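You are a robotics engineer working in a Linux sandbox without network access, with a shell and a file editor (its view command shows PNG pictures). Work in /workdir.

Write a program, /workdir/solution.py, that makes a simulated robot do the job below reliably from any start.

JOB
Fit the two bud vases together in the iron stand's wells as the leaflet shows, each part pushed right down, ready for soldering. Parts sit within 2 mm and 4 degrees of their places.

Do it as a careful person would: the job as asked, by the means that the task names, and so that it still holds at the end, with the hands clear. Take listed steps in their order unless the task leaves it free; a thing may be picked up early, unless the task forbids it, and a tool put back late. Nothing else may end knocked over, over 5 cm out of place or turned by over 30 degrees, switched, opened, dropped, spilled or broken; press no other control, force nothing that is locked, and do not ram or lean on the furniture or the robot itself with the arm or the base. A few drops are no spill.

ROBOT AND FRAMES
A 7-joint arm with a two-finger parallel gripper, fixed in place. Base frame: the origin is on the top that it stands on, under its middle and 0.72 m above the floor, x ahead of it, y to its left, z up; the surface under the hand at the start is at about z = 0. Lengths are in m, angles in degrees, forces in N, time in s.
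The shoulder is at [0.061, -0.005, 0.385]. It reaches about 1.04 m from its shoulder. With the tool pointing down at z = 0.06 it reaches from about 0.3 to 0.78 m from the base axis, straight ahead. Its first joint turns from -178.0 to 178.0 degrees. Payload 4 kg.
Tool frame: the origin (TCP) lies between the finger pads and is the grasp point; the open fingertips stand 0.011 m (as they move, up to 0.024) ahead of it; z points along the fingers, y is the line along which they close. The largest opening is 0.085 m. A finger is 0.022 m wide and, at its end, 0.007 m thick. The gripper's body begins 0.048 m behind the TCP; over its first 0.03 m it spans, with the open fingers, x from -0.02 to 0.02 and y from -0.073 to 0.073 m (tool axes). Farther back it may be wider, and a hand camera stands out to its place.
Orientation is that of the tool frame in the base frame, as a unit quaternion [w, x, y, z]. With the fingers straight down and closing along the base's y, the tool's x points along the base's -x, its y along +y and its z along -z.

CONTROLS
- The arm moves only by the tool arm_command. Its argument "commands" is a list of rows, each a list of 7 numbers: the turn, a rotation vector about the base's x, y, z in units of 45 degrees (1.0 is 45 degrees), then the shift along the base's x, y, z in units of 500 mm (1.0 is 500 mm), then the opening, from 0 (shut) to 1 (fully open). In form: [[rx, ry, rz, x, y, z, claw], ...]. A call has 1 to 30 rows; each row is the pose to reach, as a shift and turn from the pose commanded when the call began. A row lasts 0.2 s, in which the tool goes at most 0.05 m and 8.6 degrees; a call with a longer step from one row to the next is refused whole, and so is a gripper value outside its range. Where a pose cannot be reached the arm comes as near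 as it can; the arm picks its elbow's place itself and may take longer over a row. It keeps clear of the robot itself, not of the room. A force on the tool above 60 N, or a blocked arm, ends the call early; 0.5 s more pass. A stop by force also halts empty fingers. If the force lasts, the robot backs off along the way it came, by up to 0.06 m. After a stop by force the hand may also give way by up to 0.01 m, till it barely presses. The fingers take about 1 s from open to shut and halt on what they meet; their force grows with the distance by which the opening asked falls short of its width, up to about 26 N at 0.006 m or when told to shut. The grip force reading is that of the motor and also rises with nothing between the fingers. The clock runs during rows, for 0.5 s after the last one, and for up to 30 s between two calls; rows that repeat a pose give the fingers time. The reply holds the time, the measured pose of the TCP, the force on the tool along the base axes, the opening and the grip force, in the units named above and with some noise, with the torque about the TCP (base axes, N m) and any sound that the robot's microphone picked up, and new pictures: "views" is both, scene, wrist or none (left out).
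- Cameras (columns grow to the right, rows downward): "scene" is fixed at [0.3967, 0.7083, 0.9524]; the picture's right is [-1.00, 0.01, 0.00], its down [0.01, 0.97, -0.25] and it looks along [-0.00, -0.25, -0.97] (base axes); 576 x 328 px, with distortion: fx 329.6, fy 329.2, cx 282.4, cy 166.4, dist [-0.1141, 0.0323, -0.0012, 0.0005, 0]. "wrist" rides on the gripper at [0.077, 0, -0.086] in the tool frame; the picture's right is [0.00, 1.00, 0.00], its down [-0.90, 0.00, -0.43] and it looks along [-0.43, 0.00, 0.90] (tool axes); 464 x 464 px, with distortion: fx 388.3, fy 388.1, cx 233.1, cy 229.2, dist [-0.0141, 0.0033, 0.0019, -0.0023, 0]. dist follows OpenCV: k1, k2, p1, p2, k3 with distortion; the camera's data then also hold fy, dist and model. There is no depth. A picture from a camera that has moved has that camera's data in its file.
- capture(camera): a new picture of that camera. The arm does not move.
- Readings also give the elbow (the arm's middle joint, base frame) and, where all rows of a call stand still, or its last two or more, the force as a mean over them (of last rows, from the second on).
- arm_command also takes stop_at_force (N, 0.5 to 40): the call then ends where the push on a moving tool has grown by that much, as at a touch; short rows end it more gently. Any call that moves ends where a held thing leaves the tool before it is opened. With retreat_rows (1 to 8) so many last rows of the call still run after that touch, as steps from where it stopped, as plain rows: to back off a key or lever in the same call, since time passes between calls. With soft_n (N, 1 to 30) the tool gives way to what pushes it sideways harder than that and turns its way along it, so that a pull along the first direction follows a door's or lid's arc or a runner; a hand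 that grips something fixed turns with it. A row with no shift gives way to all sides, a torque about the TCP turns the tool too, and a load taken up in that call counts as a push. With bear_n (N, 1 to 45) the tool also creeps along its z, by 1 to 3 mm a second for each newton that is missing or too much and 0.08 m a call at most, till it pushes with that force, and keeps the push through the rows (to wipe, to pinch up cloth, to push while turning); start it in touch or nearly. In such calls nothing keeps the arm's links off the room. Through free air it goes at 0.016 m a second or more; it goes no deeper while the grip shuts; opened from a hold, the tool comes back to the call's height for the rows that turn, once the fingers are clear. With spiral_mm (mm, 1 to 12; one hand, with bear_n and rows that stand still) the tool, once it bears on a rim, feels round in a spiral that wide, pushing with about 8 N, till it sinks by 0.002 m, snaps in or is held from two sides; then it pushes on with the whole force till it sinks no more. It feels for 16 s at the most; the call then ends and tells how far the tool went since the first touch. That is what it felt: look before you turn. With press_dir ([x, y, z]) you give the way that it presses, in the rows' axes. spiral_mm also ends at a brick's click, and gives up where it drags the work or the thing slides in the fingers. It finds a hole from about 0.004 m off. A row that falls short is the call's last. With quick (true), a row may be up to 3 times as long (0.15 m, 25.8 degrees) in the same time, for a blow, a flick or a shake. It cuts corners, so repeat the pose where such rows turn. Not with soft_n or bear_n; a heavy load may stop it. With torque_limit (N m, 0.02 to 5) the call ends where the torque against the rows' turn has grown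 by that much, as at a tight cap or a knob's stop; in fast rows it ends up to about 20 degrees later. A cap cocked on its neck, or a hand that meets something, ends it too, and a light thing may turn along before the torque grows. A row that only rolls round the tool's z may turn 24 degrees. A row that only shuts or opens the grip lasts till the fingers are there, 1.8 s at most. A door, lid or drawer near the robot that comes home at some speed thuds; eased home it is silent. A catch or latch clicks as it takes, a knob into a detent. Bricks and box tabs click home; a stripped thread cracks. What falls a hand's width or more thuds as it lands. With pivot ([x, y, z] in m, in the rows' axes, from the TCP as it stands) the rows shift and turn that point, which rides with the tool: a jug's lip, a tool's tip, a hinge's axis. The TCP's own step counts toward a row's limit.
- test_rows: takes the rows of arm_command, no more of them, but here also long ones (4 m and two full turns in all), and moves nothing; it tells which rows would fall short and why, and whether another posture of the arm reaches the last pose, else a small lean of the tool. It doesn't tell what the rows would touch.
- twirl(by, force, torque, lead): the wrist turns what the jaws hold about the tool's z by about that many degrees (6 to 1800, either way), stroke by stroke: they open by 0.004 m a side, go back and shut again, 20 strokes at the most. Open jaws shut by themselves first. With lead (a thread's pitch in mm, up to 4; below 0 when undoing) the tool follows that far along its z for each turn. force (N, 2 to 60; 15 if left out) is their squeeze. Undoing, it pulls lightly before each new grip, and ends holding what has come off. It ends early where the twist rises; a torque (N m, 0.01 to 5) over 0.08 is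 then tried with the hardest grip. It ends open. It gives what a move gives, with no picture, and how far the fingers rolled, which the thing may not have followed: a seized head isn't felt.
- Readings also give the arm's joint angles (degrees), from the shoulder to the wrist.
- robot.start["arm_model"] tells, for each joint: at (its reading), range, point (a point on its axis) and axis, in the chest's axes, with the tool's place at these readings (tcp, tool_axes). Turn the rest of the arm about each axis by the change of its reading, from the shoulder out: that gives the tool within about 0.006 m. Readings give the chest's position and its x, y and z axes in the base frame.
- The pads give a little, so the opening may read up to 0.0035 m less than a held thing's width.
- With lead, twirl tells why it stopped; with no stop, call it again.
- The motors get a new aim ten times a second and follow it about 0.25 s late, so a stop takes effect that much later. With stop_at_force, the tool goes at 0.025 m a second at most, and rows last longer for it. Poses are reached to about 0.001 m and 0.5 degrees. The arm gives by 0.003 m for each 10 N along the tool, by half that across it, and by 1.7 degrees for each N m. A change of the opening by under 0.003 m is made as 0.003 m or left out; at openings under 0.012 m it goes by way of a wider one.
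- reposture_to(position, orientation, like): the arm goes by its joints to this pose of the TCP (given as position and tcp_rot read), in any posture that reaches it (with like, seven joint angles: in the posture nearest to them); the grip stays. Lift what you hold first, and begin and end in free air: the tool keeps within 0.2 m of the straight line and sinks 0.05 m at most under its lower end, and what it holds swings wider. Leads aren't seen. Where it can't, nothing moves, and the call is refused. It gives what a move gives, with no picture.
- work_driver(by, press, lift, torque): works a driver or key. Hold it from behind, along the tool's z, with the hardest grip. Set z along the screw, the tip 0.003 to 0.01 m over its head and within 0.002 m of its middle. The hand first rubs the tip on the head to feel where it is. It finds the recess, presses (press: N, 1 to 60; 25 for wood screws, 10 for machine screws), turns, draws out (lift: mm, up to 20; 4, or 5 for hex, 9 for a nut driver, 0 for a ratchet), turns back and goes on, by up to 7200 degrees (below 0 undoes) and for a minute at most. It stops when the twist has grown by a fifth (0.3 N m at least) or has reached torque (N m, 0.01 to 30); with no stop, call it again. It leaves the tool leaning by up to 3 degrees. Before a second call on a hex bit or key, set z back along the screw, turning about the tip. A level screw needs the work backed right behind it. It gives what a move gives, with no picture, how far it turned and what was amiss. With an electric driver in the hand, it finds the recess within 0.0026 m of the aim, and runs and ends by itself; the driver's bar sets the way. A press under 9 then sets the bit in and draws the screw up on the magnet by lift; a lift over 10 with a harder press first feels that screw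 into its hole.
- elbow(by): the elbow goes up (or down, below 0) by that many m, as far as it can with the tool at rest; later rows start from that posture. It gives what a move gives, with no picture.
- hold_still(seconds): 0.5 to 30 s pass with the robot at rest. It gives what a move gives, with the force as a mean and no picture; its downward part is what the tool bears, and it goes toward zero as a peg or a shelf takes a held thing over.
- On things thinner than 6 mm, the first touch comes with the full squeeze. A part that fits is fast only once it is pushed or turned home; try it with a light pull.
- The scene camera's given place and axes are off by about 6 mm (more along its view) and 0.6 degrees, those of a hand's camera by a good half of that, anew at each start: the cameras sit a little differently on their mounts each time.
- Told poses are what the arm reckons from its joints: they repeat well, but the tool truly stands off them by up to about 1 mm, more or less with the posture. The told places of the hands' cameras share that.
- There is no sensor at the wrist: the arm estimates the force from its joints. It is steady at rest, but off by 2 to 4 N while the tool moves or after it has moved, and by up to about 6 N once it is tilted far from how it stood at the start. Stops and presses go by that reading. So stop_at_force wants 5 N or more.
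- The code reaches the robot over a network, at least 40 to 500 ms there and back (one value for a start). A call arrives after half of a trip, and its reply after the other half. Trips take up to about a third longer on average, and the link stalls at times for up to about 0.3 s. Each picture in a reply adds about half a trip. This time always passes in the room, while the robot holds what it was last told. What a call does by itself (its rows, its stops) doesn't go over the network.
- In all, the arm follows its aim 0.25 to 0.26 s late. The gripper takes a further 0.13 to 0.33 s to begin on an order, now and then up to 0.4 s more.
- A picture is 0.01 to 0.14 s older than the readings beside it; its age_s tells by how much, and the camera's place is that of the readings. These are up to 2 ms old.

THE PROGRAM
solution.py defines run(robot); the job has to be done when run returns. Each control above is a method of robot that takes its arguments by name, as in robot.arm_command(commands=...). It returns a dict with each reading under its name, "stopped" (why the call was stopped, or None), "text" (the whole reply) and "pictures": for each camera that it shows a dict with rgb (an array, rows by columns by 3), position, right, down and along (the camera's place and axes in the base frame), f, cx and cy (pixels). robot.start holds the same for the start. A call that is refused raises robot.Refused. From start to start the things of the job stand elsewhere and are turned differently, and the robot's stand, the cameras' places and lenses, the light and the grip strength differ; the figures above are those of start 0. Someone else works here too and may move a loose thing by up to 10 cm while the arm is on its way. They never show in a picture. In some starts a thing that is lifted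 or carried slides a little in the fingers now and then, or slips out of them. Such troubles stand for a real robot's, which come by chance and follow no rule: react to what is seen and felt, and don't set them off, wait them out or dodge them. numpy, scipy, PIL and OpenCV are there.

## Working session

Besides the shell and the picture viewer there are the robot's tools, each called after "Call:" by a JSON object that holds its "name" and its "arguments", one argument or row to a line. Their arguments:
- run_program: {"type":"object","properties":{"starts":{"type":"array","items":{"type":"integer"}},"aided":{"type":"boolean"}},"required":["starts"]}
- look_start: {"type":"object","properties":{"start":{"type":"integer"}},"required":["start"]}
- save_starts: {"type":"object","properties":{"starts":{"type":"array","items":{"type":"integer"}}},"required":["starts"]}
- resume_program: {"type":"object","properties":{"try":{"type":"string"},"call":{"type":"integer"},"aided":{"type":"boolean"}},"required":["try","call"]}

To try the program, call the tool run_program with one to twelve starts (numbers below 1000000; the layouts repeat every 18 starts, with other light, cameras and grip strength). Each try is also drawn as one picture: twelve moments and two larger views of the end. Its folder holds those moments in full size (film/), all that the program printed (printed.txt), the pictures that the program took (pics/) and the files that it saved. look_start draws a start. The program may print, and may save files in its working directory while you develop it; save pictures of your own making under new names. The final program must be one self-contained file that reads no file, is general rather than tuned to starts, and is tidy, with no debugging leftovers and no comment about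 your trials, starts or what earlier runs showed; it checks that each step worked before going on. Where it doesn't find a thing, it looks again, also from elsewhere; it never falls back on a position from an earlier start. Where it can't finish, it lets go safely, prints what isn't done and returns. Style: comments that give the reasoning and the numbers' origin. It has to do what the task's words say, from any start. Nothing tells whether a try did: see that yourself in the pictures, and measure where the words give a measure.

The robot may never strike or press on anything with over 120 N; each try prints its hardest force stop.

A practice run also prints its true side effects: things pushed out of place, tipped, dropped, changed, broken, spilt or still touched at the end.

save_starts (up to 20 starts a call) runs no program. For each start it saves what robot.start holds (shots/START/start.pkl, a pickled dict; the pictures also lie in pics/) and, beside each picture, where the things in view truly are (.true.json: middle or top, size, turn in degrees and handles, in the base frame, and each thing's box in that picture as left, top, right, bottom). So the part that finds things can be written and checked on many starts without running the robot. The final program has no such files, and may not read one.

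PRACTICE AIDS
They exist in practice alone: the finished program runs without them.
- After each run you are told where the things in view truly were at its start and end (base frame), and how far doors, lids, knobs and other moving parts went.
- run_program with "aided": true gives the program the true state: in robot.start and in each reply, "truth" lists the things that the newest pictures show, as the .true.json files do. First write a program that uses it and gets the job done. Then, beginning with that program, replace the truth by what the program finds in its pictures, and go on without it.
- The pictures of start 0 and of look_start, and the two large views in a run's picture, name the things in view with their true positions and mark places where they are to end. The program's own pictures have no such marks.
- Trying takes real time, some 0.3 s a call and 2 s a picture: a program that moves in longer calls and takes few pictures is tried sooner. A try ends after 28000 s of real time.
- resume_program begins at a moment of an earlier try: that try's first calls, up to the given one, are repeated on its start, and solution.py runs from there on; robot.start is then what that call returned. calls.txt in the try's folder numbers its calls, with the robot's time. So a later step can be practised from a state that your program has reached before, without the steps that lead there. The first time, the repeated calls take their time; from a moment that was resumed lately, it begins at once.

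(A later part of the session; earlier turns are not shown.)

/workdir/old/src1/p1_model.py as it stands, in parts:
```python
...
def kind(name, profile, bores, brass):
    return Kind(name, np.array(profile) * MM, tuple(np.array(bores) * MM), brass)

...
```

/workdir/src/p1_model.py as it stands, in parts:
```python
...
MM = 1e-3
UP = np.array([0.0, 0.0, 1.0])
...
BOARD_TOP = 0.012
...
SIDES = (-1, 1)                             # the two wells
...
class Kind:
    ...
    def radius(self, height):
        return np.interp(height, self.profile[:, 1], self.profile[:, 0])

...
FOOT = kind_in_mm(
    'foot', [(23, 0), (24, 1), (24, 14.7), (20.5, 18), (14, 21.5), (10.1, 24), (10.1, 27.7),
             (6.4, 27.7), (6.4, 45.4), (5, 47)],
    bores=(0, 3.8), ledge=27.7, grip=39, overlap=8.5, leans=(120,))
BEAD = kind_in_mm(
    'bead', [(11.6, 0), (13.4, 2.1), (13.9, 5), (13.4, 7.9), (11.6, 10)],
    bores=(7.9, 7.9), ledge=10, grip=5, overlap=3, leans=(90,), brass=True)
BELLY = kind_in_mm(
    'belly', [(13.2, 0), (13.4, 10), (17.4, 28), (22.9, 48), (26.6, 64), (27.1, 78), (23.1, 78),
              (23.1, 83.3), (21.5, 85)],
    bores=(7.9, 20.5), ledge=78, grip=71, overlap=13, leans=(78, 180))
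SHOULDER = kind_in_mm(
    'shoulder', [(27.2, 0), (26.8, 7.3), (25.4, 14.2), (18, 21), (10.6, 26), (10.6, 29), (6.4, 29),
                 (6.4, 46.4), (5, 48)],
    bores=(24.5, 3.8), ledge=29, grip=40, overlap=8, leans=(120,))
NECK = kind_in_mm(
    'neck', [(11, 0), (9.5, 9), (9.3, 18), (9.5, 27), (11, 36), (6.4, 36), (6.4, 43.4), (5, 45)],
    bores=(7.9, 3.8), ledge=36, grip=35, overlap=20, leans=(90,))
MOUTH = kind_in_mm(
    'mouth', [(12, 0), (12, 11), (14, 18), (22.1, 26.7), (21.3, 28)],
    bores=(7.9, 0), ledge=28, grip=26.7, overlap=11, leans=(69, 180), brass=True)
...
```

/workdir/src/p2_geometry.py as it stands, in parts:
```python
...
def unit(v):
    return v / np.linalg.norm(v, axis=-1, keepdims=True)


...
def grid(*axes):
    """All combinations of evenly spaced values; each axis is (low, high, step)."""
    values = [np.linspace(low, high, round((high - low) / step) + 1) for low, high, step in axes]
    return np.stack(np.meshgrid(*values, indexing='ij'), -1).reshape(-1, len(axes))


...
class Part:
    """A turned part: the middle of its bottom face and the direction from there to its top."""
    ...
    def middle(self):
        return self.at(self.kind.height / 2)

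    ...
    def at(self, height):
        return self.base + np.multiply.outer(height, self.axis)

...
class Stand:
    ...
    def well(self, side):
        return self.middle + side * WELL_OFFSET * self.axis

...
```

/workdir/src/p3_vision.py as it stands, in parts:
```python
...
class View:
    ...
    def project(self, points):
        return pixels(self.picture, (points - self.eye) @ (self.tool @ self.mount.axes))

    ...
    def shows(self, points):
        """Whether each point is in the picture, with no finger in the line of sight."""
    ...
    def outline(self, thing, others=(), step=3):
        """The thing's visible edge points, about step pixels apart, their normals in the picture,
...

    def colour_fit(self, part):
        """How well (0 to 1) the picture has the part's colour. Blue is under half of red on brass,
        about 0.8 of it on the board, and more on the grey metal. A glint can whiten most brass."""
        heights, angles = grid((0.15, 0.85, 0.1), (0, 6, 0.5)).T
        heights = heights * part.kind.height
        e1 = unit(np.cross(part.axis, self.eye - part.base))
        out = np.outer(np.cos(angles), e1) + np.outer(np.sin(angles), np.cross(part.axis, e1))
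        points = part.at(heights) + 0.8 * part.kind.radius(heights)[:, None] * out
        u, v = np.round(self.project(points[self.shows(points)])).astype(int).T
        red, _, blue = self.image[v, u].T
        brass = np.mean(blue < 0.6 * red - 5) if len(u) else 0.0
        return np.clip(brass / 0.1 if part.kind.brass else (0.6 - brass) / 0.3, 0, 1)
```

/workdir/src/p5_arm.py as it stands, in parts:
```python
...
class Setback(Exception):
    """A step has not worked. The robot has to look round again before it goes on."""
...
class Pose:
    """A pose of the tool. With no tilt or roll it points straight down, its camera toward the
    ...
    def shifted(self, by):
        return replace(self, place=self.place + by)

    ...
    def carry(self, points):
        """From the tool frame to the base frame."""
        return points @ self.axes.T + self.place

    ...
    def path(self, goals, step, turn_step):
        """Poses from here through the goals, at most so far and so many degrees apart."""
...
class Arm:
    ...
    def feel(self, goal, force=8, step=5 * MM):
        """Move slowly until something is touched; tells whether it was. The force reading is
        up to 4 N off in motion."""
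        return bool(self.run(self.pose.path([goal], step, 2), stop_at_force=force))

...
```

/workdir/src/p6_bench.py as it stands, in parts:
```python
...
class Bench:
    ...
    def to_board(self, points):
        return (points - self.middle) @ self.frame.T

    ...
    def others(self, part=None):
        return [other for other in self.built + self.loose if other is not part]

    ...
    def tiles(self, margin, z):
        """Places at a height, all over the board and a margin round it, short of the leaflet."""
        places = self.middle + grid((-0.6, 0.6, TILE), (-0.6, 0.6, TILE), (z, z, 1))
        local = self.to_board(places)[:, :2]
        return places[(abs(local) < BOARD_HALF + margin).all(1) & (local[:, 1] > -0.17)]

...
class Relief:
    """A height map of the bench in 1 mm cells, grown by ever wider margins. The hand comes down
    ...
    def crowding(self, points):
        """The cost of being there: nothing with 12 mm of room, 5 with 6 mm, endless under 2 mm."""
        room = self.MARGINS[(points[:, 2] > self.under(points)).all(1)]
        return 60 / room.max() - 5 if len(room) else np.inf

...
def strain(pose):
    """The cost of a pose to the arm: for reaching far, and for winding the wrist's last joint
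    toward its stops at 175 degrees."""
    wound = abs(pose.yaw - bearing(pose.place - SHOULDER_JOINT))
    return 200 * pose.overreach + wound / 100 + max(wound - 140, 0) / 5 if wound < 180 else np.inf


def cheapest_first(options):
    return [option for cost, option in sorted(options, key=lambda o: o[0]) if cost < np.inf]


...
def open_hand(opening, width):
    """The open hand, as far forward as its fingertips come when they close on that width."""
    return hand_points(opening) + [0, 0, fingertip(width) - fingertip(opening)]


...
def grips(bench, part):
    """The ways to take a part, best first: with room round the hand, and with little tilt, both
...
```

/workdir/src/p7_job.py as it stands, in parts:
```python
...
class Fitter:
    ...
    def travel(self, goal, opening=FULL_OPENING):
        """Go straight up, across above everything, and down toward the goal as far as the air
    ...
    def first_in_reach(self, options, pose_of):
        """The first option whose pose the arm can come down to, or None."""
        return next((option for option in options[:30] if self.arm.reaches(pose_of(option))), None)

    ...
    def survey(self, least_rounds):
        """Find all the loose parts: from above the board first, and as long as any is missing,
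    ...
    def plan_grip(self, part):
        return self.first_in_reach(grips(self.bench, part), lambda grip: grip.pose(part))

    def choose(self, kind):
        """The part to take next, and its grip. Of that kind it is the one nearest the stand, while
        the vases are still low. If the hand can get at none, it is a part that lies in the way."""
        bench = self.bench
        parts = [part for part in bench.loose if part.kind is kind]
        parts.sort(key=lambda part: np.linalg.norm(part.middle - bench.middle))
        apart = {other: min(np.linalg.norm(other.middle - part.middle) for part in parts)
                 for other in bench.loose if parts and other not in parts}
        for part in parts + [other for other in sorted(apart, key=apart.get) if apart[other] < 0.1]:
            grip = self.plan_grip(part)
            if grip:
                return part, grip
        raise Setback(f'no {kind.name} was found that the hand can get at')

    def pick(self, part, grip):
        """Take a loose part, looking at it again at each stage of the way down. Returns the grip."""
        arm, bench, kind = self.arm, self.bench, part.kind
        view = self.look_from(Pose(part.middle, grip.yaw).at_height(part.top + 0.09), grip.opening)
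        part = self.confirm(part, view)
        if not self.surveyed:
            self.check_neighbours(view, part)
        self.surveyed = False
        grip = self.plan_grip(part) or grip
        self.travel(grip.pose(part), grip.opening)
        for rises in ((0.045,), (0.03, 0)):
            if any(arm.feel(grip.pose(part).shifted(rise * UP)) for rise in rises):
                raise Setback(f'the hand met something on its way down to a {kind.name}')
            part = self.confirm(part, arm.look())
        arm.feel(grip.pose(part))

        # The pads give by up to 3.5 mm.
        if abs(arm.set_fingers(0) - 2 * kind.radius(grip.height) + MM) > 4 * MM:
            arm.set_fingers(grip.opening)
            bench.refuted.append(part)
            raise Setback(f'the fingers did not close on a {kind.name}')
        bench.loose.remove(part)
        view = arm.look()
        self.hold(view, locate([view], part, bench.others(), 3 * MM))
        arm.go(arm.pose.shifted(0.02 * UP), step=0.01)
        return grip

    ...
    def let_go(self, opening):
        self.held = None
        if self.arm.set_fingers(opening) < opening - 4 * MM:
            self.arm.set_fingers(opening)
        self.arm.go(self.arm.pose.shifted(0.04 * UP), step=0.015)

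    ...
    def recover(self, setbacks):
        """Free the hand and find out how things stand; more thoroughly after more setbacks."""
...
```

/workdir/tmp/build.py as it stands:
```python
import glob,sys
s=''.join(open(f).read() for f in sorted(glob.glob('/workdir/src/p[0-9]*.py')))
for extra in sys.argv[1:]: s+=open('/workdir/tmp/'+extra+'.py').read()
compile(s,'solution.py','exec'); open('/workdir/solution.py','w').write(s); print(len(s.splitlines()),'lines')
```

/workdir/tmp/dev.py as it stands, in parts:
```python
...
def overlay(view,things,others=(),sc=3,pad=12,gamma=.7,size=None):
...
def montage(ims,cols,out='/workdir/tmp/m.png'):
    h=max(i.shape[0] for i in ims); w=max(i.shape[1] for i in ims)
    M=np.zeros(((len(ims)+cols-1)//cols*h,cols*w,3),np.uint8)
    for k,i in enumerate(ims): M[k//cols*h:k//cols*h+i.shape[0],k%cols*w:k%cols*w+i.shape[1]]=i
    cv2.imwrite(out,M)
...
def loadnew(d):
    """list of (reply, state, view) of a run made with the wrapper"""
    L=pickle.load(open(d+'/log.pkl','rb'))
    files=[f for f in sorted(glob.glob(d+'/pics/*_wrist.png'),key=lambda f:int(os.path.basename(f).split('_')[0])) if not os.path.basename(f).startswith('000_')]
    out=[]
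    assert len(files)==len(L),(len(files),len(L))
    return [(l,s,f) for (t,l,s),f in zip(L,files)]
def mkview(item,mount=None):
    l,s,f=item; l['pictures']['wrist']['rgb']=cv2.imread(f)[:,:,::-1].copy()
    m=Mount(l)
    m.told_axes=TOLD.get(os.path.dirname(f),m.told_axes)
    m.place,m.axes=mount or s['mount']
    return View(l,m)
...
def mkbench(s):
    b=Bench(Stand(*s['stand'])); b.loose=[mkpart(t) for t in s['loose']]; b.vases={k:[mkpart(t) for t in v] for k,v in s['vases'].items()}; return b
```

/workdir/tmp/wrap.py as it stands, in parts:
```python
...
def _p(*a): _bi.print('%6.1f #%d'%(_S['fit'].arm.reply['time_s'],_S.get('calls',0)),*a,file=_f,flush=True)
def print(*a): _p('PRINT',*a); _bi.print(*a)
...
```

```bash
cd /workdir && cat > tmp/u8.py <<'E'
# colour statistics of true parts (as tracked) in all views of run 012
exec(open('/workdir/tmp/dev.py').read())
def sample(self,part):
    heights, angles = grid((0.15, 0.85, 0.1), (0, 6, 0.5)).T
    heights = heights * part.kind.height
    e1 = unit(np.cross(part.axis, self.eye - part.base))
    out = np.outer(np.cos(angles), e1) + np.outer(np.sin(angles), np.cross(part.axis, e1))
    points = part.at(heights) + 0.8 * part.kind.radius(heights)[:, None] * out
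    u, v = np.round(self.project(points[self.shows(points)])).astype(int).T
    return self.image[v, u]
rows=[]; ims=[]
for d in sorted(glob.glob('/workdir/runs/012_start*')):
    if not os.path.exists(d+'/log.pkl'): continue
    I=loadnew(d)
    for k,it in enumerate(I):
        l,s,f=it
        if not s['loose'] and not s['held']: continue
        v=mkview(it); b=mkbench(s)
        P=[p for p in b.loose if p.kind.brass]
        for p in P:
            if v.shows(p.middle[None])[0] and v.outline(p,b.others(p))[2]>.7 and any(np.linalg.norm(t['centre']-p.middle)<.003 for t in l['truth']):
                c=sample(v,p); r,g,bl=c.T
                br=np.mean(bl<0.6*r-5); white=np.mean(bl>0.9*v.image[...,2].max())
                rows.append((br,white,d[-7:],k,p.kind.name))
                if br<.1: ims.append(overlay(v,[p],size=150,gamma=1))
rows.sort()
print(len(rows)); [print(r) for r in rows[:25]]
montage(ims[:24],8)
E
python3 tmp/u8.py
```

```text
1195
(np.float64(0.0), np.float64(0.0), '_start0', 21, 'bead')
(np.float64(0.0), np.float64(0.0), '_start0', 21, 'bead')
(np.float64(0.0), np.float64(0.0), '_start0', 53, 'bead')
(np.float64(0.0), np.float64(0.0), '_start0', 54, 'bead')
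(np.float64(0.0), np.float64(0.0), '_start0', 54, 'bead')
(np.float64(0.0), np.float64(0.0), '_start0', 55, 'bead')
(np.float64(0.0), np.float64(0.0), '_start0', 69, 'bead')
(np.float64(0.0), np.float64(0.0), '_start0', 70, 'bead')
(np.float64(0.0), np.float64(0.0), '_start3', 50, 'bead')
(np.float64(0.0), np.float64(0.0), '_start3', 51, 'bead')
(np.float64(0.0), np.float64(0.0), '_start3', 52, 'bead')
(np.float64(0.0), np.float64(0.0), '_start3', 66, 'bead')
(np.float64(0.0), np.float64(0.0), '_start4', 21, 'bead')
(np.float64(0.0), np.float64(0.0), '_start4', 45, 'bead')
(np.float64(0.0), np.float64(0.0), '_start4', 46, 'bead')
(np.float64(0.0), np.float64(0.0), '_start4', 53, 'bead')
(np.float64(0.0), np.float64(0.0), '_start4', 54, 'bead')
(np.float64(0.0), np.float64(0.0), '_start4', 55, 'bead')
(np.float64(0.0), np.float64(0.0), '_start4', 76, 'bead')
(np.float64(0.0), np.float64(0.0), '_start4', 77, 'bead')
(np.float64(0.0), np.float64(0.0), '_start4', 78, 'bead')
(np.float64(0.0), np.float64(0.0), '_start5', 21, 'bead')
(np.float64(0.0), np.float64(0.0), '_start5', 46, 'bead')
(np.float64(0.0), np.float64(0.0), '_start5', 47, 'bead')
(np.float64(0.0), np.float64(0.0), '_start5', 54, 'bead')
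```

View /workdir/tmp/m.png

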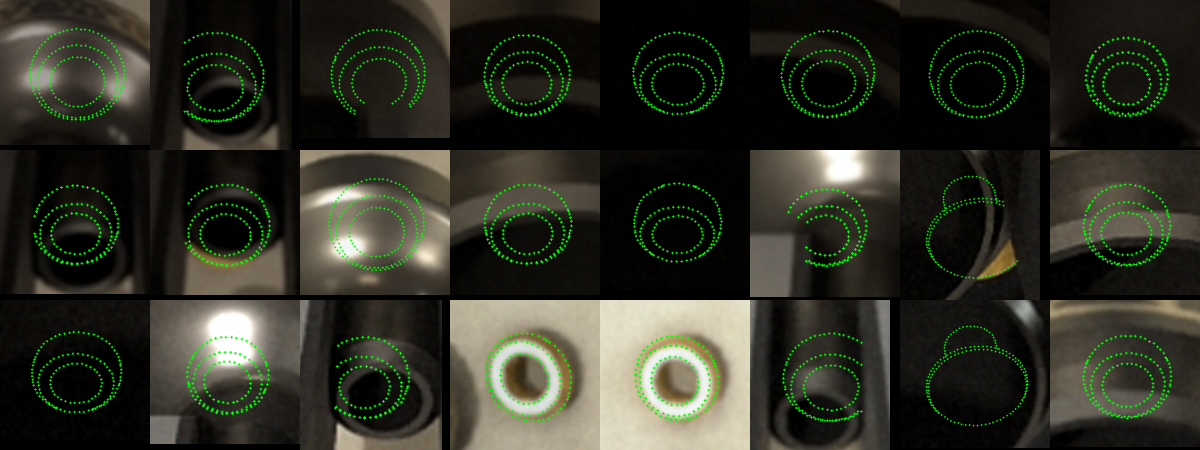

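```bash
cd /workdir && cat > tmp/u8.py <<'E'
exec(open('/workdir/tmp/dev.py').read())
def sample(self,part,fr):
    heights, angles, f = grid((0.15, 0.85, 0.1), (0, 6, 0.5), fr).T
    heights = heights * part.kind.height
    e1 = unit(np.cross(part.axis, self.eye - part.base))
    out = np.outer(np.cos(angles), e1) + np.outer(np.sin(angles), np.cross(part.axis, e1))
    points = part.at(heights) + (f * part.kind.radius(heights))[:, None] * out
    u, v = np.round(self.project(points[self.shows(points)])).astype(int).T
    return self.image[v, u]
def variants(v,p):
    o=[]
    for fr in ((.8,.8,1),(.3,.9,.3),(.4,.95,.55)):
        r,g,bl=sample(v,p,fr).T
        if not len(r): return None
        br=bl<0.6*r-5; o.append(br.mean()); o.append(br.sum()/((bl<0.9*v.image[...,2].max()).sum()+5))
    return o
R={True:[],False:[],'board':[]}; rng=np.random.default_rng(0)
for d in sorted(glob.glob('/workdir/runs/012_start*')):
    if not os.path.exists(d+'/log.pkl'): continue
    I=loadnew(d)
    for k,it in enumerate(I):
        l,s,f=it
        if not s['loose'] or s['held'] or l['width']<.025: continue
        v=mkview(it); b=mkbench(s)
        for p in b.loose:
            if v.shows(p.middle[None])[0] and v.outline(p,b.others(p))[2]>.7 and any(np.linalg.norm(t['centre']-p.middle)<.003 for t in l['truth']):
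                R[p.kind.brass].append(variants(v,p))
                if not p.kind.brass: R['board'].append(variants(v,Part(BEAD,p.base,UP)) or [0]*6)
for k,r in R.items():
    r=np.array(r); print(k,len(r)); print(np.percentile(r,[0,.3,1,3,10] if k is True else [90,97,99,99.7,100],axis=0))
E
python3 tmp/u8.py
```

```text
True 866
[[0.    0.    0.144 0.153 0.231 0.225]
 [0.142 0.223 0.244 0.265 0.366 0.378]
 [0.269 0.386 0.433 0.444 0.482 0.488]
 [0.375 0.499 0.493 0.543 0.524 0.518]
 [0.749 0.788 0.659 0.656 0.644 0.656]]
False 881
[[0.    0.    0.    0.    0.    0.   ]
 [0.    0.    0.    0.    0.005 0.005]
 [0.029 0.028 0.01  0.009 0.014 0.014]
 [0.038 0.037 0.03  0.03  0.031 0.03 ]
 [0.067 0.064 0.051 0.05  0.062 0.061]]
board 881
[[0.    0.    0.    0.    0.    0.   ]
 [0.    0.    0.008 0.008 0.017 0.017]
 [0.048 0.046 0.036 0.035 0.058 0.056]
 [0.071 0.068 0.07  0.069 0.074 0.072]
 [0.125 0.119 0.112 0.11  0.101 0.099]]
```

```bash
cd /workdir && python3 - <<'E'
p='src/p3_vision.py'; s=open(p).read()
a=s.index("    def colour_fit(self, part):")
s=s[:a]+'''    def colour_fit(self, part):
        """How well (0 to 1) the picture has the part's colour. Blue is under half of red on brass,
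        about 0.8 of it on the board, and more on the grey metal. A glint can whiten all of a bead
        but its bore and its rim, so those are looked at."""
        heights, angles, shares = grid((0.15, 0.85, 0.1), (0, 6, 0.5), (0.4, 0.95, 0.55)).T
        heights = heights * part.kind.height
        e1 = unit(np.cross(part.axis, self.eye - part.base))
        out = np.outer(np.cos(angles), e1) + np.outer(np.sin(angles), np.cross(part.axis, e1))
        points = part.at(heights) + (shares * part.kind.radius(heights))[:, None] * out
        u, v = np.round(self.project(points[self.shows(points)])).astype(int).T
        red, _, blue = self.image[v, u].T
        brass = np.mean(blue < 0.6 * red - 5) if len(u) else 0.0
        return np.clip(brass / 0.15 if part.kind.brass else (0.6 - brass) / 0.3, 0, 1)
'''
open(p,'w').write(s)

p='src/p7_job.py'; s=open(p).read()
a=s.index('    def choose(self, kind):'); b=s.index('    def pick(self, part, grip):')
s=s[:a]+'''    def choose(self, kind):
        """The part to take next, and its grip. Of that kind it is the one nearest the wells, while
        the vases are still low. The bellies leave the hand no room within 70 mm of a well, so that
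        is cleared first. And if the hand can get at none, it takes a part that lies in the way."""
        def nearby(places, limit, parts):
            apart = {part: min((np.linalg.norm((part.middle - place)[:2]) for place in places),
                               default=np.inf) for part in parts}
            return [part for part in sorted(apart, key=apart.get) if apart[part] < limit]

        wells, loose = [self.bench.stand.well(side) for side in SIDES], self.bench.loose
        wanted = nearby(wells, np.inf, [part for part in loose if part.kind is kind])
        others = [part for part in loose if part.kind is not kind]
        cramped = nearby(wells, 0.07, others) if kind is BELLY else []
        for part in cramped + wanted + nearby([part.middle for part in wanted], 0.1, others):
            grip = self.plan_grip(part)
            if grip:
                return part, grip
        raise Setback(f'no {kind.name} was found that the hand can get at')

'''+s[b:]
open(p,'w').write(s)
E
cat > tmp/x4.py <<'E'


def _before(f):
    """experiment: lay some parts on their sides, then let the program do the job"""
    f.recover(0); b=f.bench; arm=f.arm
    n=int(round(np.array(arm.robot.start['position']).sum()*1e4))%3
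    for kind in [(FOOT,NECK,MOUTH),(SHOULDER,BELLY,MOUTH),(FOOT,SHOULDER,NECK)][n]:
      try:
        part=[p for p in b.loose if p.kind is kind][0]
        want=30 if kind in (FOOT,SHOULDER) else 0
        g=f.first_in_reach([g for g in grips(b,part) if g.tilt==want],lambda g:g.pose(part))
        if not g: continue
        pg=f.plan_grip; f.plan_grip=lambda p:g
        try: f.pick(part,g)
        finally: del f.plan_grip
        held=f.held; relief=Relief(b); opts=[]; op=min(arm.reply['width']+.015,.085); hand=open_hand(op,arm.reply['width'])
        taken=np.array([p.middle for p in b.others()]+[*map(b.stand.well,SIDES)]); spots=b.tiles(-0.05,BOARD_TOP)
        for yaw in b.outward+np.arange(-120,121,30):
            pose=Pose(np.zeros(3),yaw,-65); pts=pose.carry(np.vstack([held.outside,hand]))
            for spot in spots:
                sh=spot-np.append(pose.carry(held.middle)[:2],pts[:,2].min()-.002)
                opts.append((relief.crowding(pts+sh+3*MM*UP)+strain(pose.shifted(sh))+.6/np.linalg.norm((spot-taken)[:,:2],axis=1).min(),pose.shifted(sh)))
        pose=f.first_in_reach(cheapest_first(opts),lambda p:p)
        f.travel(pose); arm.feel(pose,force=7); f.let_go(op); _p('  ! laid',kind.name,b.to_board(pose.carry(held.middle))*1e3)
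        f.survey(1)
      except Setback as e:
        _p('  ! experiment setback',e); f.recover(1)
    _p('PRINT experiment over')
E
python3 tmp/build.py wrap x4
```

```text
1576 lines
```

Call:
{"name": "run_program", "arguments": {
  "starts": [2,6,7,9,10,12],
  "aided": true
}}

```text
start 2: the program ran to its end; ended at 1288 s after 643 calls; force stops 0; side effects: none; picture: runs/016_start2/film.png
truly, at the start (base frame, m): vase foot middle [0.41, 0.194, 0.036], turned -22.0 degrees; vase foot middle [0.612, 0.279, 0.036], turned -150.0 degrees; brass bead middle [0.488, -0.09, 0.017], turned 118.0 degrees; brass bead middle [0.515, 0.31, 0.017], turned 90.0 degrees; engraved belly middle [0.402, -0.117, 0.055], turned -135.0 degrees; engraved belly middle [0.44, 0.36, 0.055], turned 90.0 degrees; vase shoulder middle [0.418, 0.03, 0.036], turned 125.0 degrees; vase shoulder middle [0.44, 0.275, 0.036], turned 90.0 degrees; brass bead middle [0.578, 0.159, 0.017], turned -2.0 degrees; brass bead middle [0.529, 0.247, 0.017], turned 117.0 degrees; vase neck middle [0.515, 0.018, 0.035], turned 180.0 degrees; vase neck middle [0.555, 0.352, 0.035], turned -152.0 degrees; flared mouth middle [0.585, -0.09, 0.026], turned 90.0 degrees; flared mouth middle [0.616, 0.383, 0.026], turned -117.0 degrees; iron soldering stand middle [0.51, 0.135, 0.023], turned 90.0 degrees; vase parts board middle [0.51, 0.135, 0.01], turned 90.0 degrees
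truly, at the end (base frame, m): vase foot middle [0.51, 0.09, 0.052], turned -12.0 degrees; vase foot middle [0.51, 0.18, 0.052], turned -144.0 degrees; brass bead middle [0.511, 0.18, 0.178], turned 27.0 degrees; brass bead middle [0.511, 0.09, 0.178], turned 132.0 degrees; engraved belly middle [0.51, 0.18, 0.108], turned -145.0 degrees; engraved belly middle [0.51, 0.09, 0.108], turned 131.0 degrees; vase shoulder middle [0.51, 0.09, 0.168], turned 145.0 degrees; vase shoulder middle [0.51, 0.18, 0.168], turned -51.0 degrees; brass bead middle [0.51, 0.18, 0.061], turned -92.0 degrees; brass bead middle [0.511, 0.09, 0.061], turned 147.0 degrees; vase neck middle [0.51, 0.089, 0.205], turned -131.0 degrees; vase neck middle [0.51, 0.18, 0.205], turned 78.0 degrees; flared mouth middle [0.51, 0.09, 0.233], turned 149.0 degrees; flared mouth middle [0.51, 0.18, 0.233], turned 94.0 degrees; iron soldering stand middle [0.51, 0.135, 0.023], turned 90.0 degrees; vase parts board middle [0.51, 0.135, 0.01], turned 90.0 degrees
Setback: a foot is not where it was.
Setback: a foot has to be put down elsewhere first.
Setback: a neck has to be put down elsewhere first.
Both vases are fitted.

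start 6: the program ran to its end; ended at 1168 s after 541 calls; force stops 0; side effects: none; picture: runs/016_start6/film.png
truly, at the start (base frame, m): vase foot middle [0.537, 0.34, 0.036], turned -42.0 degrees; vase foot middle [0.272, 0.626, 0.036], turned 149.0 degrees; brass bead middle [0.517, 0.258, 0.017], turned -134.0 degrees; brass bead middle [0.293, 0.366, 0.017], turned -8.0 degrees; engraved belly middle [0.474, 0.165, 0.055], turned -41.0 degrees; engraved belly middle [0.163, 0.53, 0.055], turned 135.0 degrees; vase shoulder middle [0.421, 0.272, 0.036], turned 135.0 degrees; vase shoulder middle [0.223, 0.47, 0.036], turned 135.0 degrees; brass bead middle [0.35, 0.572, 0.017], turned 23.0 degrees; brass bead middle [0.31, 0.53, 0.017], turned 101.0 degrees; vase neck middle [0.334, 0.317, 0.035], turned -1.0 degrees; vase neck middle [0.187, 0.592, 0.035], turned -70.0 degrees; flared mouth middle [0.575, 0.275, 0.026], turned -30.0 degrees; flared mouth middle [0.424, 0.492, 0.026], turned -94.0 degrees; hand brush middle [0.58, 0.049, 0.039], turned -129.0 degrees; nail brush middle [0.396, -0.092, 0.017], turned 173.0 degrees
truly, at the end (base frame, m): vase foot middle [0.34, 0.453, 0.052], turned -123.0 degrees; vase foot middle [0.403, 0.389, 0.052], turned -129.0 degrees; brass bead middle [0.34, 0.453, 0.178], turned -175.0 degrees; brass bead middle [0.339, 0.453, 0.061], turned -137.0 degrees; engraved belly middle [0.34, 0.453, 0.108], turned -51.0 degrees; engraved belly middle [0.403, 0.389, 0.108], turned 176.0 degrees; vase shoulder middle [0.34, 0.453, 0.168], turned 95.0 degrees; vase shoulder middle [0.403, 0.389, 0.168], turned 175.0 degrees; brass bead middle [0.403, 0.39, 0.178], turned 117.0 degrees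; brass bead middle [0.403, 0.389, 0.061], turned 146.0 degrees; vase neck middle [0.403, 0.389, 0.205], turned -28.0 degrees; vase neck middle [0.339, 0.453, 0.205], turned 150.0 degrees; flared mouth middle [0.339, 0.453, 0.233], turned -70.0 degrees; flared mouth middle [0.403, 0.389, 0.233], turned -13.0 degrees; iron soldering stand middle [0.371, 0.421, 0.023], turned 135.0 degrees; vase parts board middle [0.371, 0.421, 0.01], turned 135.0 degrees
Both vases are fitted.

start 7: the program ran to its end; ended at 1276 s after 475 calls; force stops 0; side effects: none; picture: runs/016_start7/film.png
truly, at the start (base frame, m): vase foot middle [0.465, 0.455, 0.036], turned -108.0 degrees; vase foot middle [0.252, 0.588, 0.036], turned -20.0 degrees; brass bead middle [0.39, 0.296, 0.017], turned -162.0 degrees; brass bead middle [0.17, 0.581, 0.017], turned 49.0 degrees; engraved belly middle [0.457, 0.226, 0.055], turned -39.0 degrees; engraved belly middle [0.144, 0.502, 0.055], turned -19.0 degrees; vase shoulder middle [0.572, 0.363, 0.036], turned 176.0 degrees; vase shoulder middle [0.223, 0.434, 0.036], turned 6.0 degrees; brass bead middle [0.397, 0.361, 0.017], turned -25.0 degrees; brass bead middle [0.334, 0.316, 0.017], turned -31.0 degrees; vase neck middle [0.521, 0.282, 0.035], turned 123.0 degrees; vase neck middle [0.374, 0.559, 0.035], turned 154.0 degrees; flared mouth middle [0.299, 0.364, 0.026], turned -121.0 degrees; flared mouth middle [0.23, 0.668, 0.026], turned 135.0 degrees; hand brush middle [0.544, 0.085, 0.039], turned -129.0 degrees; bud vase leaflet middle [0.184, 0.195, 0.133], turned 131.0 degrees
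truly, at the end (base frame, m): vase foot middle [0.368, 0.425, 0.052], turned -18.0 degrees; vase foot middle [0.304, 0.488, 0.052], turned -120.0 degrees; brass bead middle [0.17, 0.581, 0.017], turned 49.0 degrees; engraved belly middle [0.404, 0.354, 0.034], turned -85.0 degrees; engraved belly middle [0.368, 0.425, 0.109], turned -10.0 degrees; vase shoulder middle [0.572, 0.363, 0.036], turned 176.0 degrees; vase shoulder middle [0.491, 0.378, 0.028], turned -98.0 degrees; brass bead middle [0.368, 0.424, 0.061], turned 3.0 degrees; brass bead middle [0.304, 0.488, 0.061], turned -162.0 degrees; vase neck middle [0.521, 0.282, 0.035], turned 123.0 degrees; vase neck middle [0.374, 0.559, 0.035], turned 154.0 degrees; flared mouth middle [0.299, 0.364, 0.026], turned -121.0 degrees; flared mouth middle [0.212, 0.612, 0.028], turned 43.0 degrees; iron soldering stand middle [0.336, 0.456, 0.023], turned 135.0 degrees; vase parts board middle [0.336, 0.456, 0.01], turned 135.0 degrees
Setback: a belly is not where it was.
Setback: the fingers did not close on a belly.
Setback: the fingers did not close on a belly.
Setback: the fingers did not close on a belly.
Setback: the fingers did not close on a belly.
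Setback: a belly is not where it was.
Setback: a belly is not where it was.
Not done: still to be fitted are 2 x shoulder, 2 x bead, 2 x neck, 2 x mouth, 1 x belly.

start 9: the program ran to its end; ended at 1888 s after 775 calls; force stops 0; side effects: none; picture: runs/016_start9/film.png
truly, at the start (base frame, m): vase foot middle [0.606, 0.061, 0.036], turned -33.0 degrees; vase foot middle [0.585, 0.27, 0.036], turned 90.0 degrees; brass bead middle [0.422, 0.083, 0.017], turned -56.0 degrees; brass bead middle [0.424, 0.345, 0.017], turned -91.0 degrees; engraved belly middle [0.401, -0.083, 0.055], turned 43.0 degrees; engraved belly middle [0.49, 0.371, 0.055], turned -169.0 degrees; vase shoulder middle [0.502, 0.003, 0.036], turned 60.0 degrees; vase shoulder middle [0.418, 0.27, 0.036], turned -134.0 degrees; brass bead middle [0.42, 0.192, 0.017], turned -98.0 degrees; brass bead middle [0.518, 0.282, 0.017], turned -13.0 degrees; vase neck middle [0.575, -0.039, 0.035], turned -143.0 degrees; vase neck middle [0.607, 0.203, 0.035], turned 92.0 degrees; flared mouth middle [0.553, -0.121, 0.026], turned 117.0 degrees; flared mouth middle [0.585, 0.36, 0.026], turned 90.0 degrees; hand brush middle [0.395, -0.275, 0.039], turned -174.0 degrees; water dish middle [0.642, -0.255, 0.028], turned 90.0 degrees
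truly, at the end (base frame, m): vase foot middle [0.51, 0.09, 0.052], turned 47.0 degrees; vase foot middle [0.51, 0.18, 0.052], turned -141.0 degrees; brass bead middle [0.511, 0.09, 0.061], turned -26.0 degrees; brass bead middle [0.511, 0.18, 0.178], turned 119.0 degrees; engraved belly middle [0.51, 0.18, 0.108], turned 43.0 degrees; engraved belly middle [0.51, 0.09, 0.108], turned -129.0 degrees; vase shoulder middle [0.51, 0.09, 0.168], turned 110.0 degrees; vase shoulder middle [0.511, 0.18, 0.168], turned 66.0 degrees; brass bead middle [0.51, 0.18, 0.061], turned 122.0 degrees; brass bead middle [0.51, 0.09, 0.178], turned -44.0 degrees; vase neck middle [0.51, 0.18, 0.205], turned 127.0 degrees; vase neck middle [0.51, 0.09, 0.205], turned 156.0 degrees; flared mouth middle [0.51, 0.09, 0.233], turned 83.0 degrees; flared mouth middle [0.51, 0.18, 0.233], turned -50.0 degrees; iron soldering stand middle [0.51, 0.135, 0.023], turned 90.0 degrees; vase parts board middle [0.51, 0.135, 0.01], turned 90.0 degrees
Setback: no foot was found that the hand can get at.
Setback: no foot was found that the hand can get at.
Setback: a foot has to be put down elsewhere first.
Setback: a foot has to be put down elsewhere first.
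Setback: a neck has to be put down elsewhere first.
Setback: a mouth has to be put down elsewhere first.
Both vases are fitted.

start 10: the program crashed; ended at 281 s after 89 calls; force stops 0; side effects: bv mouth l is still touched; picture: runs/016_start10/film.png
truly, at the start (base frame, m): vase foot middle [0.595, 0.073, 0.036], turned 74.0 degrees; vase foot middle [0.61, 0.32, 0.036], turned -10.0 degrees; brass bead middle [0.617, -0.121, 0.017], turned -162.0 degrees; brass bead middle [0.498, 0.302, 0.017], turned 155.0 degrees; engraved belly middle [0.44, -0.09, 0.055], turned 90.0 degrees; engraved belly middle [0.434, 0.391, 0.055], turned 176.0 degrees; vase shoulder middle [0.529, -0.068, 0.036], turned 21.0 degrees; vase shoulder middle [0.44, 0.275, 0.036], turned 90.0 degrees; brass bead middle [0.549, 0.004, 0.017], turned -39.0 degrees; brass bead middle [0.445, 0.196, 0.017], turned -5.0 degrees; vase neck middle [0.62, 0.005, 0.035], turned 156.0 degrees; vase neck middle [0.532, 0.362, 0.035], turned -134.0 degrees; flared mouth middle [0.6, 0.143, 0.026], turned -175.0 degrees; flared mouth middle [0.609, 0.394, 0.026], turned 163.0 degrees; hand brush middle [0.395, -0.275, 0.039], turned -174.0 degrees; water dish middle [0.642, -0.255, 0.028], turned 90.0 degrees
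truly, at the end (base frame, m): vase foot middle [0.595, 0.073, 0.036], turned 74.0 degrees; vase foot middle [0.61, 0.32, 0.036], turned -10.0 degrees; brass bead middle [0.617, -0.121, 0.017], turned -162.0 degrees; brass bead middle [0.498, 0.302, 0.017], turned 155.0 degrees; engraved belly middle [0.551, 0.253, 0.034], turned -140.0 degrees; engraved belly middle [0.434, 0.391, 0.055], turned 176.0 degrees; vase shoulder middle [0.471, 0.02, 0.028], turned 30.0 degrees; brass bead middle [0.549, 0.004, 0.017], turned -39.0 degrees; brass bead middle [0.445, 0.196, 0.017], turned -5.0 degrees; vase neck middle [0.62, 0.005, 0.035], turned 156.0 degrees; vase neck middle [0.532, 0.362, 0.035], turned -134.0 degrees; flared mouth middle [0.601, 0.143, 0.045], turned -175.0 degrees; flared mouth middle [0.609, 0.394, 0.026], turned 163.0 degrees; iron soldering stand middle [0.51, 0.135, 0.023], turned 90.0 degrees; vase parts board middle [0.51, 0.135, 0.01], turned 90.0 degrees; bud vase leaflet middle [0.241, 0.118, 0.133], turned 96.0 degrees
Traceback (most recent call last):
  File "solution.py", line 1543, in run
    globals().get('_before',lambda f:None)(f)
    ~~~~~~~~~~~~~~~~~~~~~~~~~~~~~~~~~~~~~~^^^
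  File "solution.py", line 1572, in _before
    f.travel(pose); arm.feel(pose,force=7); f.let_go(op); _p('  ! laid',kind.name,b.to_board(pose.carry(held.middle))*1e3)
    ~~~~~~~~^^^^^^
  File "solution.py", line 1154, in travel
    poses = [arm.pose] + arm.pose.path(arm.pose.route(goal), 0.02, 6)
                                       ~~~~~~~~~~~~~~^^^^^^
  File "solution.py", line 740, in route
    if abs(goal.yaw - self.yaw) < 45 and np.linalg.norm((goal.place - self.place)[:2]) < 0.06:
           ^^^^^^^^
AttributeError: 'NoneType' object has no attribute 'yaw'

start 12: the program ran to its end; ended at 1232 s after 343 calls; force stops 0; side effects: none; picture: runs/016_start12/film.png
truly, at the start (base frame, m): vase foot middle [0.255, 0.4, 0.036], turned -89.0 degrees; vase foot middle [0.348, 0.569, 0.036], turned 156.0 degrees; brass bead middle [0.298, 0.343, 0.017], turned -110.0 degrees; brass bead middle [0.248, 0.562, 0.017], turned 84.0 degrees; engraved belly middle [0.482, 0.237, 0.055], turned -137.0 degrees; engraved belly middle [0.1, 0.551, 0.055], turned -111.0 degrees; vase shoulder middle [0.532, 0.356, 0.036], turned 116.0 degrees; vase shoulder middle [0.187, 0.506, 0.036], turned 135.0 degrees; brass bead middle [0.398, 0.344, 0.017], turned 37.0 degrees; brass bead middle [0.465, 0.418, 0.017], turned 66.0 degrees; vase neck middle [0.389, 0.286, 0.035], turned -173.0 degrees; vase neck middle [0.173, 0.626, 0.035], turned 135.0 degrees; flared mouth middle [0.442, 0.484, 0.026], turned -71.0 degrees; flared mouth middle [0.23, 0.668, 0.026], turned 135.0 degrees; bud vase leaflet middle [0.207, 0.211, 0.133], turned 139.0 degrees; iron soldering stand middle [0.336, 0.456, 0.023], turned 135.0 degrees
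truly, at the end (base frame, m): vase foot middle [0.367, 0.425, 0.052], turned -69.0 degrees; vase foot middle [0.22, 0.575, 0.033], turned -168.0 degrees; brass bead middle [0.298, 0.343, 0.017], turned -110.0 degrees; brass bead middle [0.248, 0.562, 0.017], turned 84.0 degrees; engraved belly middle [0.482, 0.237, 0.055], turned -137.0 degrees; engraved belly middle [0.1, 0.551, 0.055], turned -111.0 degrees; vase shoulder middle [0.532, 0.356, 0.036], turned 116.0 degrees; vase shoulder middle [0.297, 0.553, 0.029], turned 97.0 degrees; brass bead middle [0.398, 0.344, 0.017], turned 37.0 degrees; brass bead middle [0.465, 0.418, 0.017], turned 66.0 degrees; vase neck middle [0.452, 0.3, 0.022], turned -160.0 degrees; vase neck middle [0.173, 0.626, 0.035], turned 135.0 degrees; flared mouth middle [0.442, 0.484, 0.026], turned -71.0 degrees; flared mouth middle [0.23, 0.668, 0.026], turned 135.0 degrees; iron soldering stand middle [0.336, 0.456, 0.023], turned 135.0 degrees; vase parts board middle [0.336, 0.456, 0.01], turned 135.0 degrees
Setback: the fingers did not close on a foot.
Setback: the fingers did not close on a foot.
Setback: a foot is not where it was.
Setback: no foot was found that the hand can get at.
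Setback: no foot was found that the hand can get at.
Setback: a foot is not where it was.
Setback: a foot is not where it was.
Setback: no foot was found that the hand can get at.
Setback: no foot was found that the hand can get at.
Not done: still to be fitted are 4 x bead, 2 x belly, 2 x shoulder, 2 x neck, 2 x mouth, 1 x foot.
```

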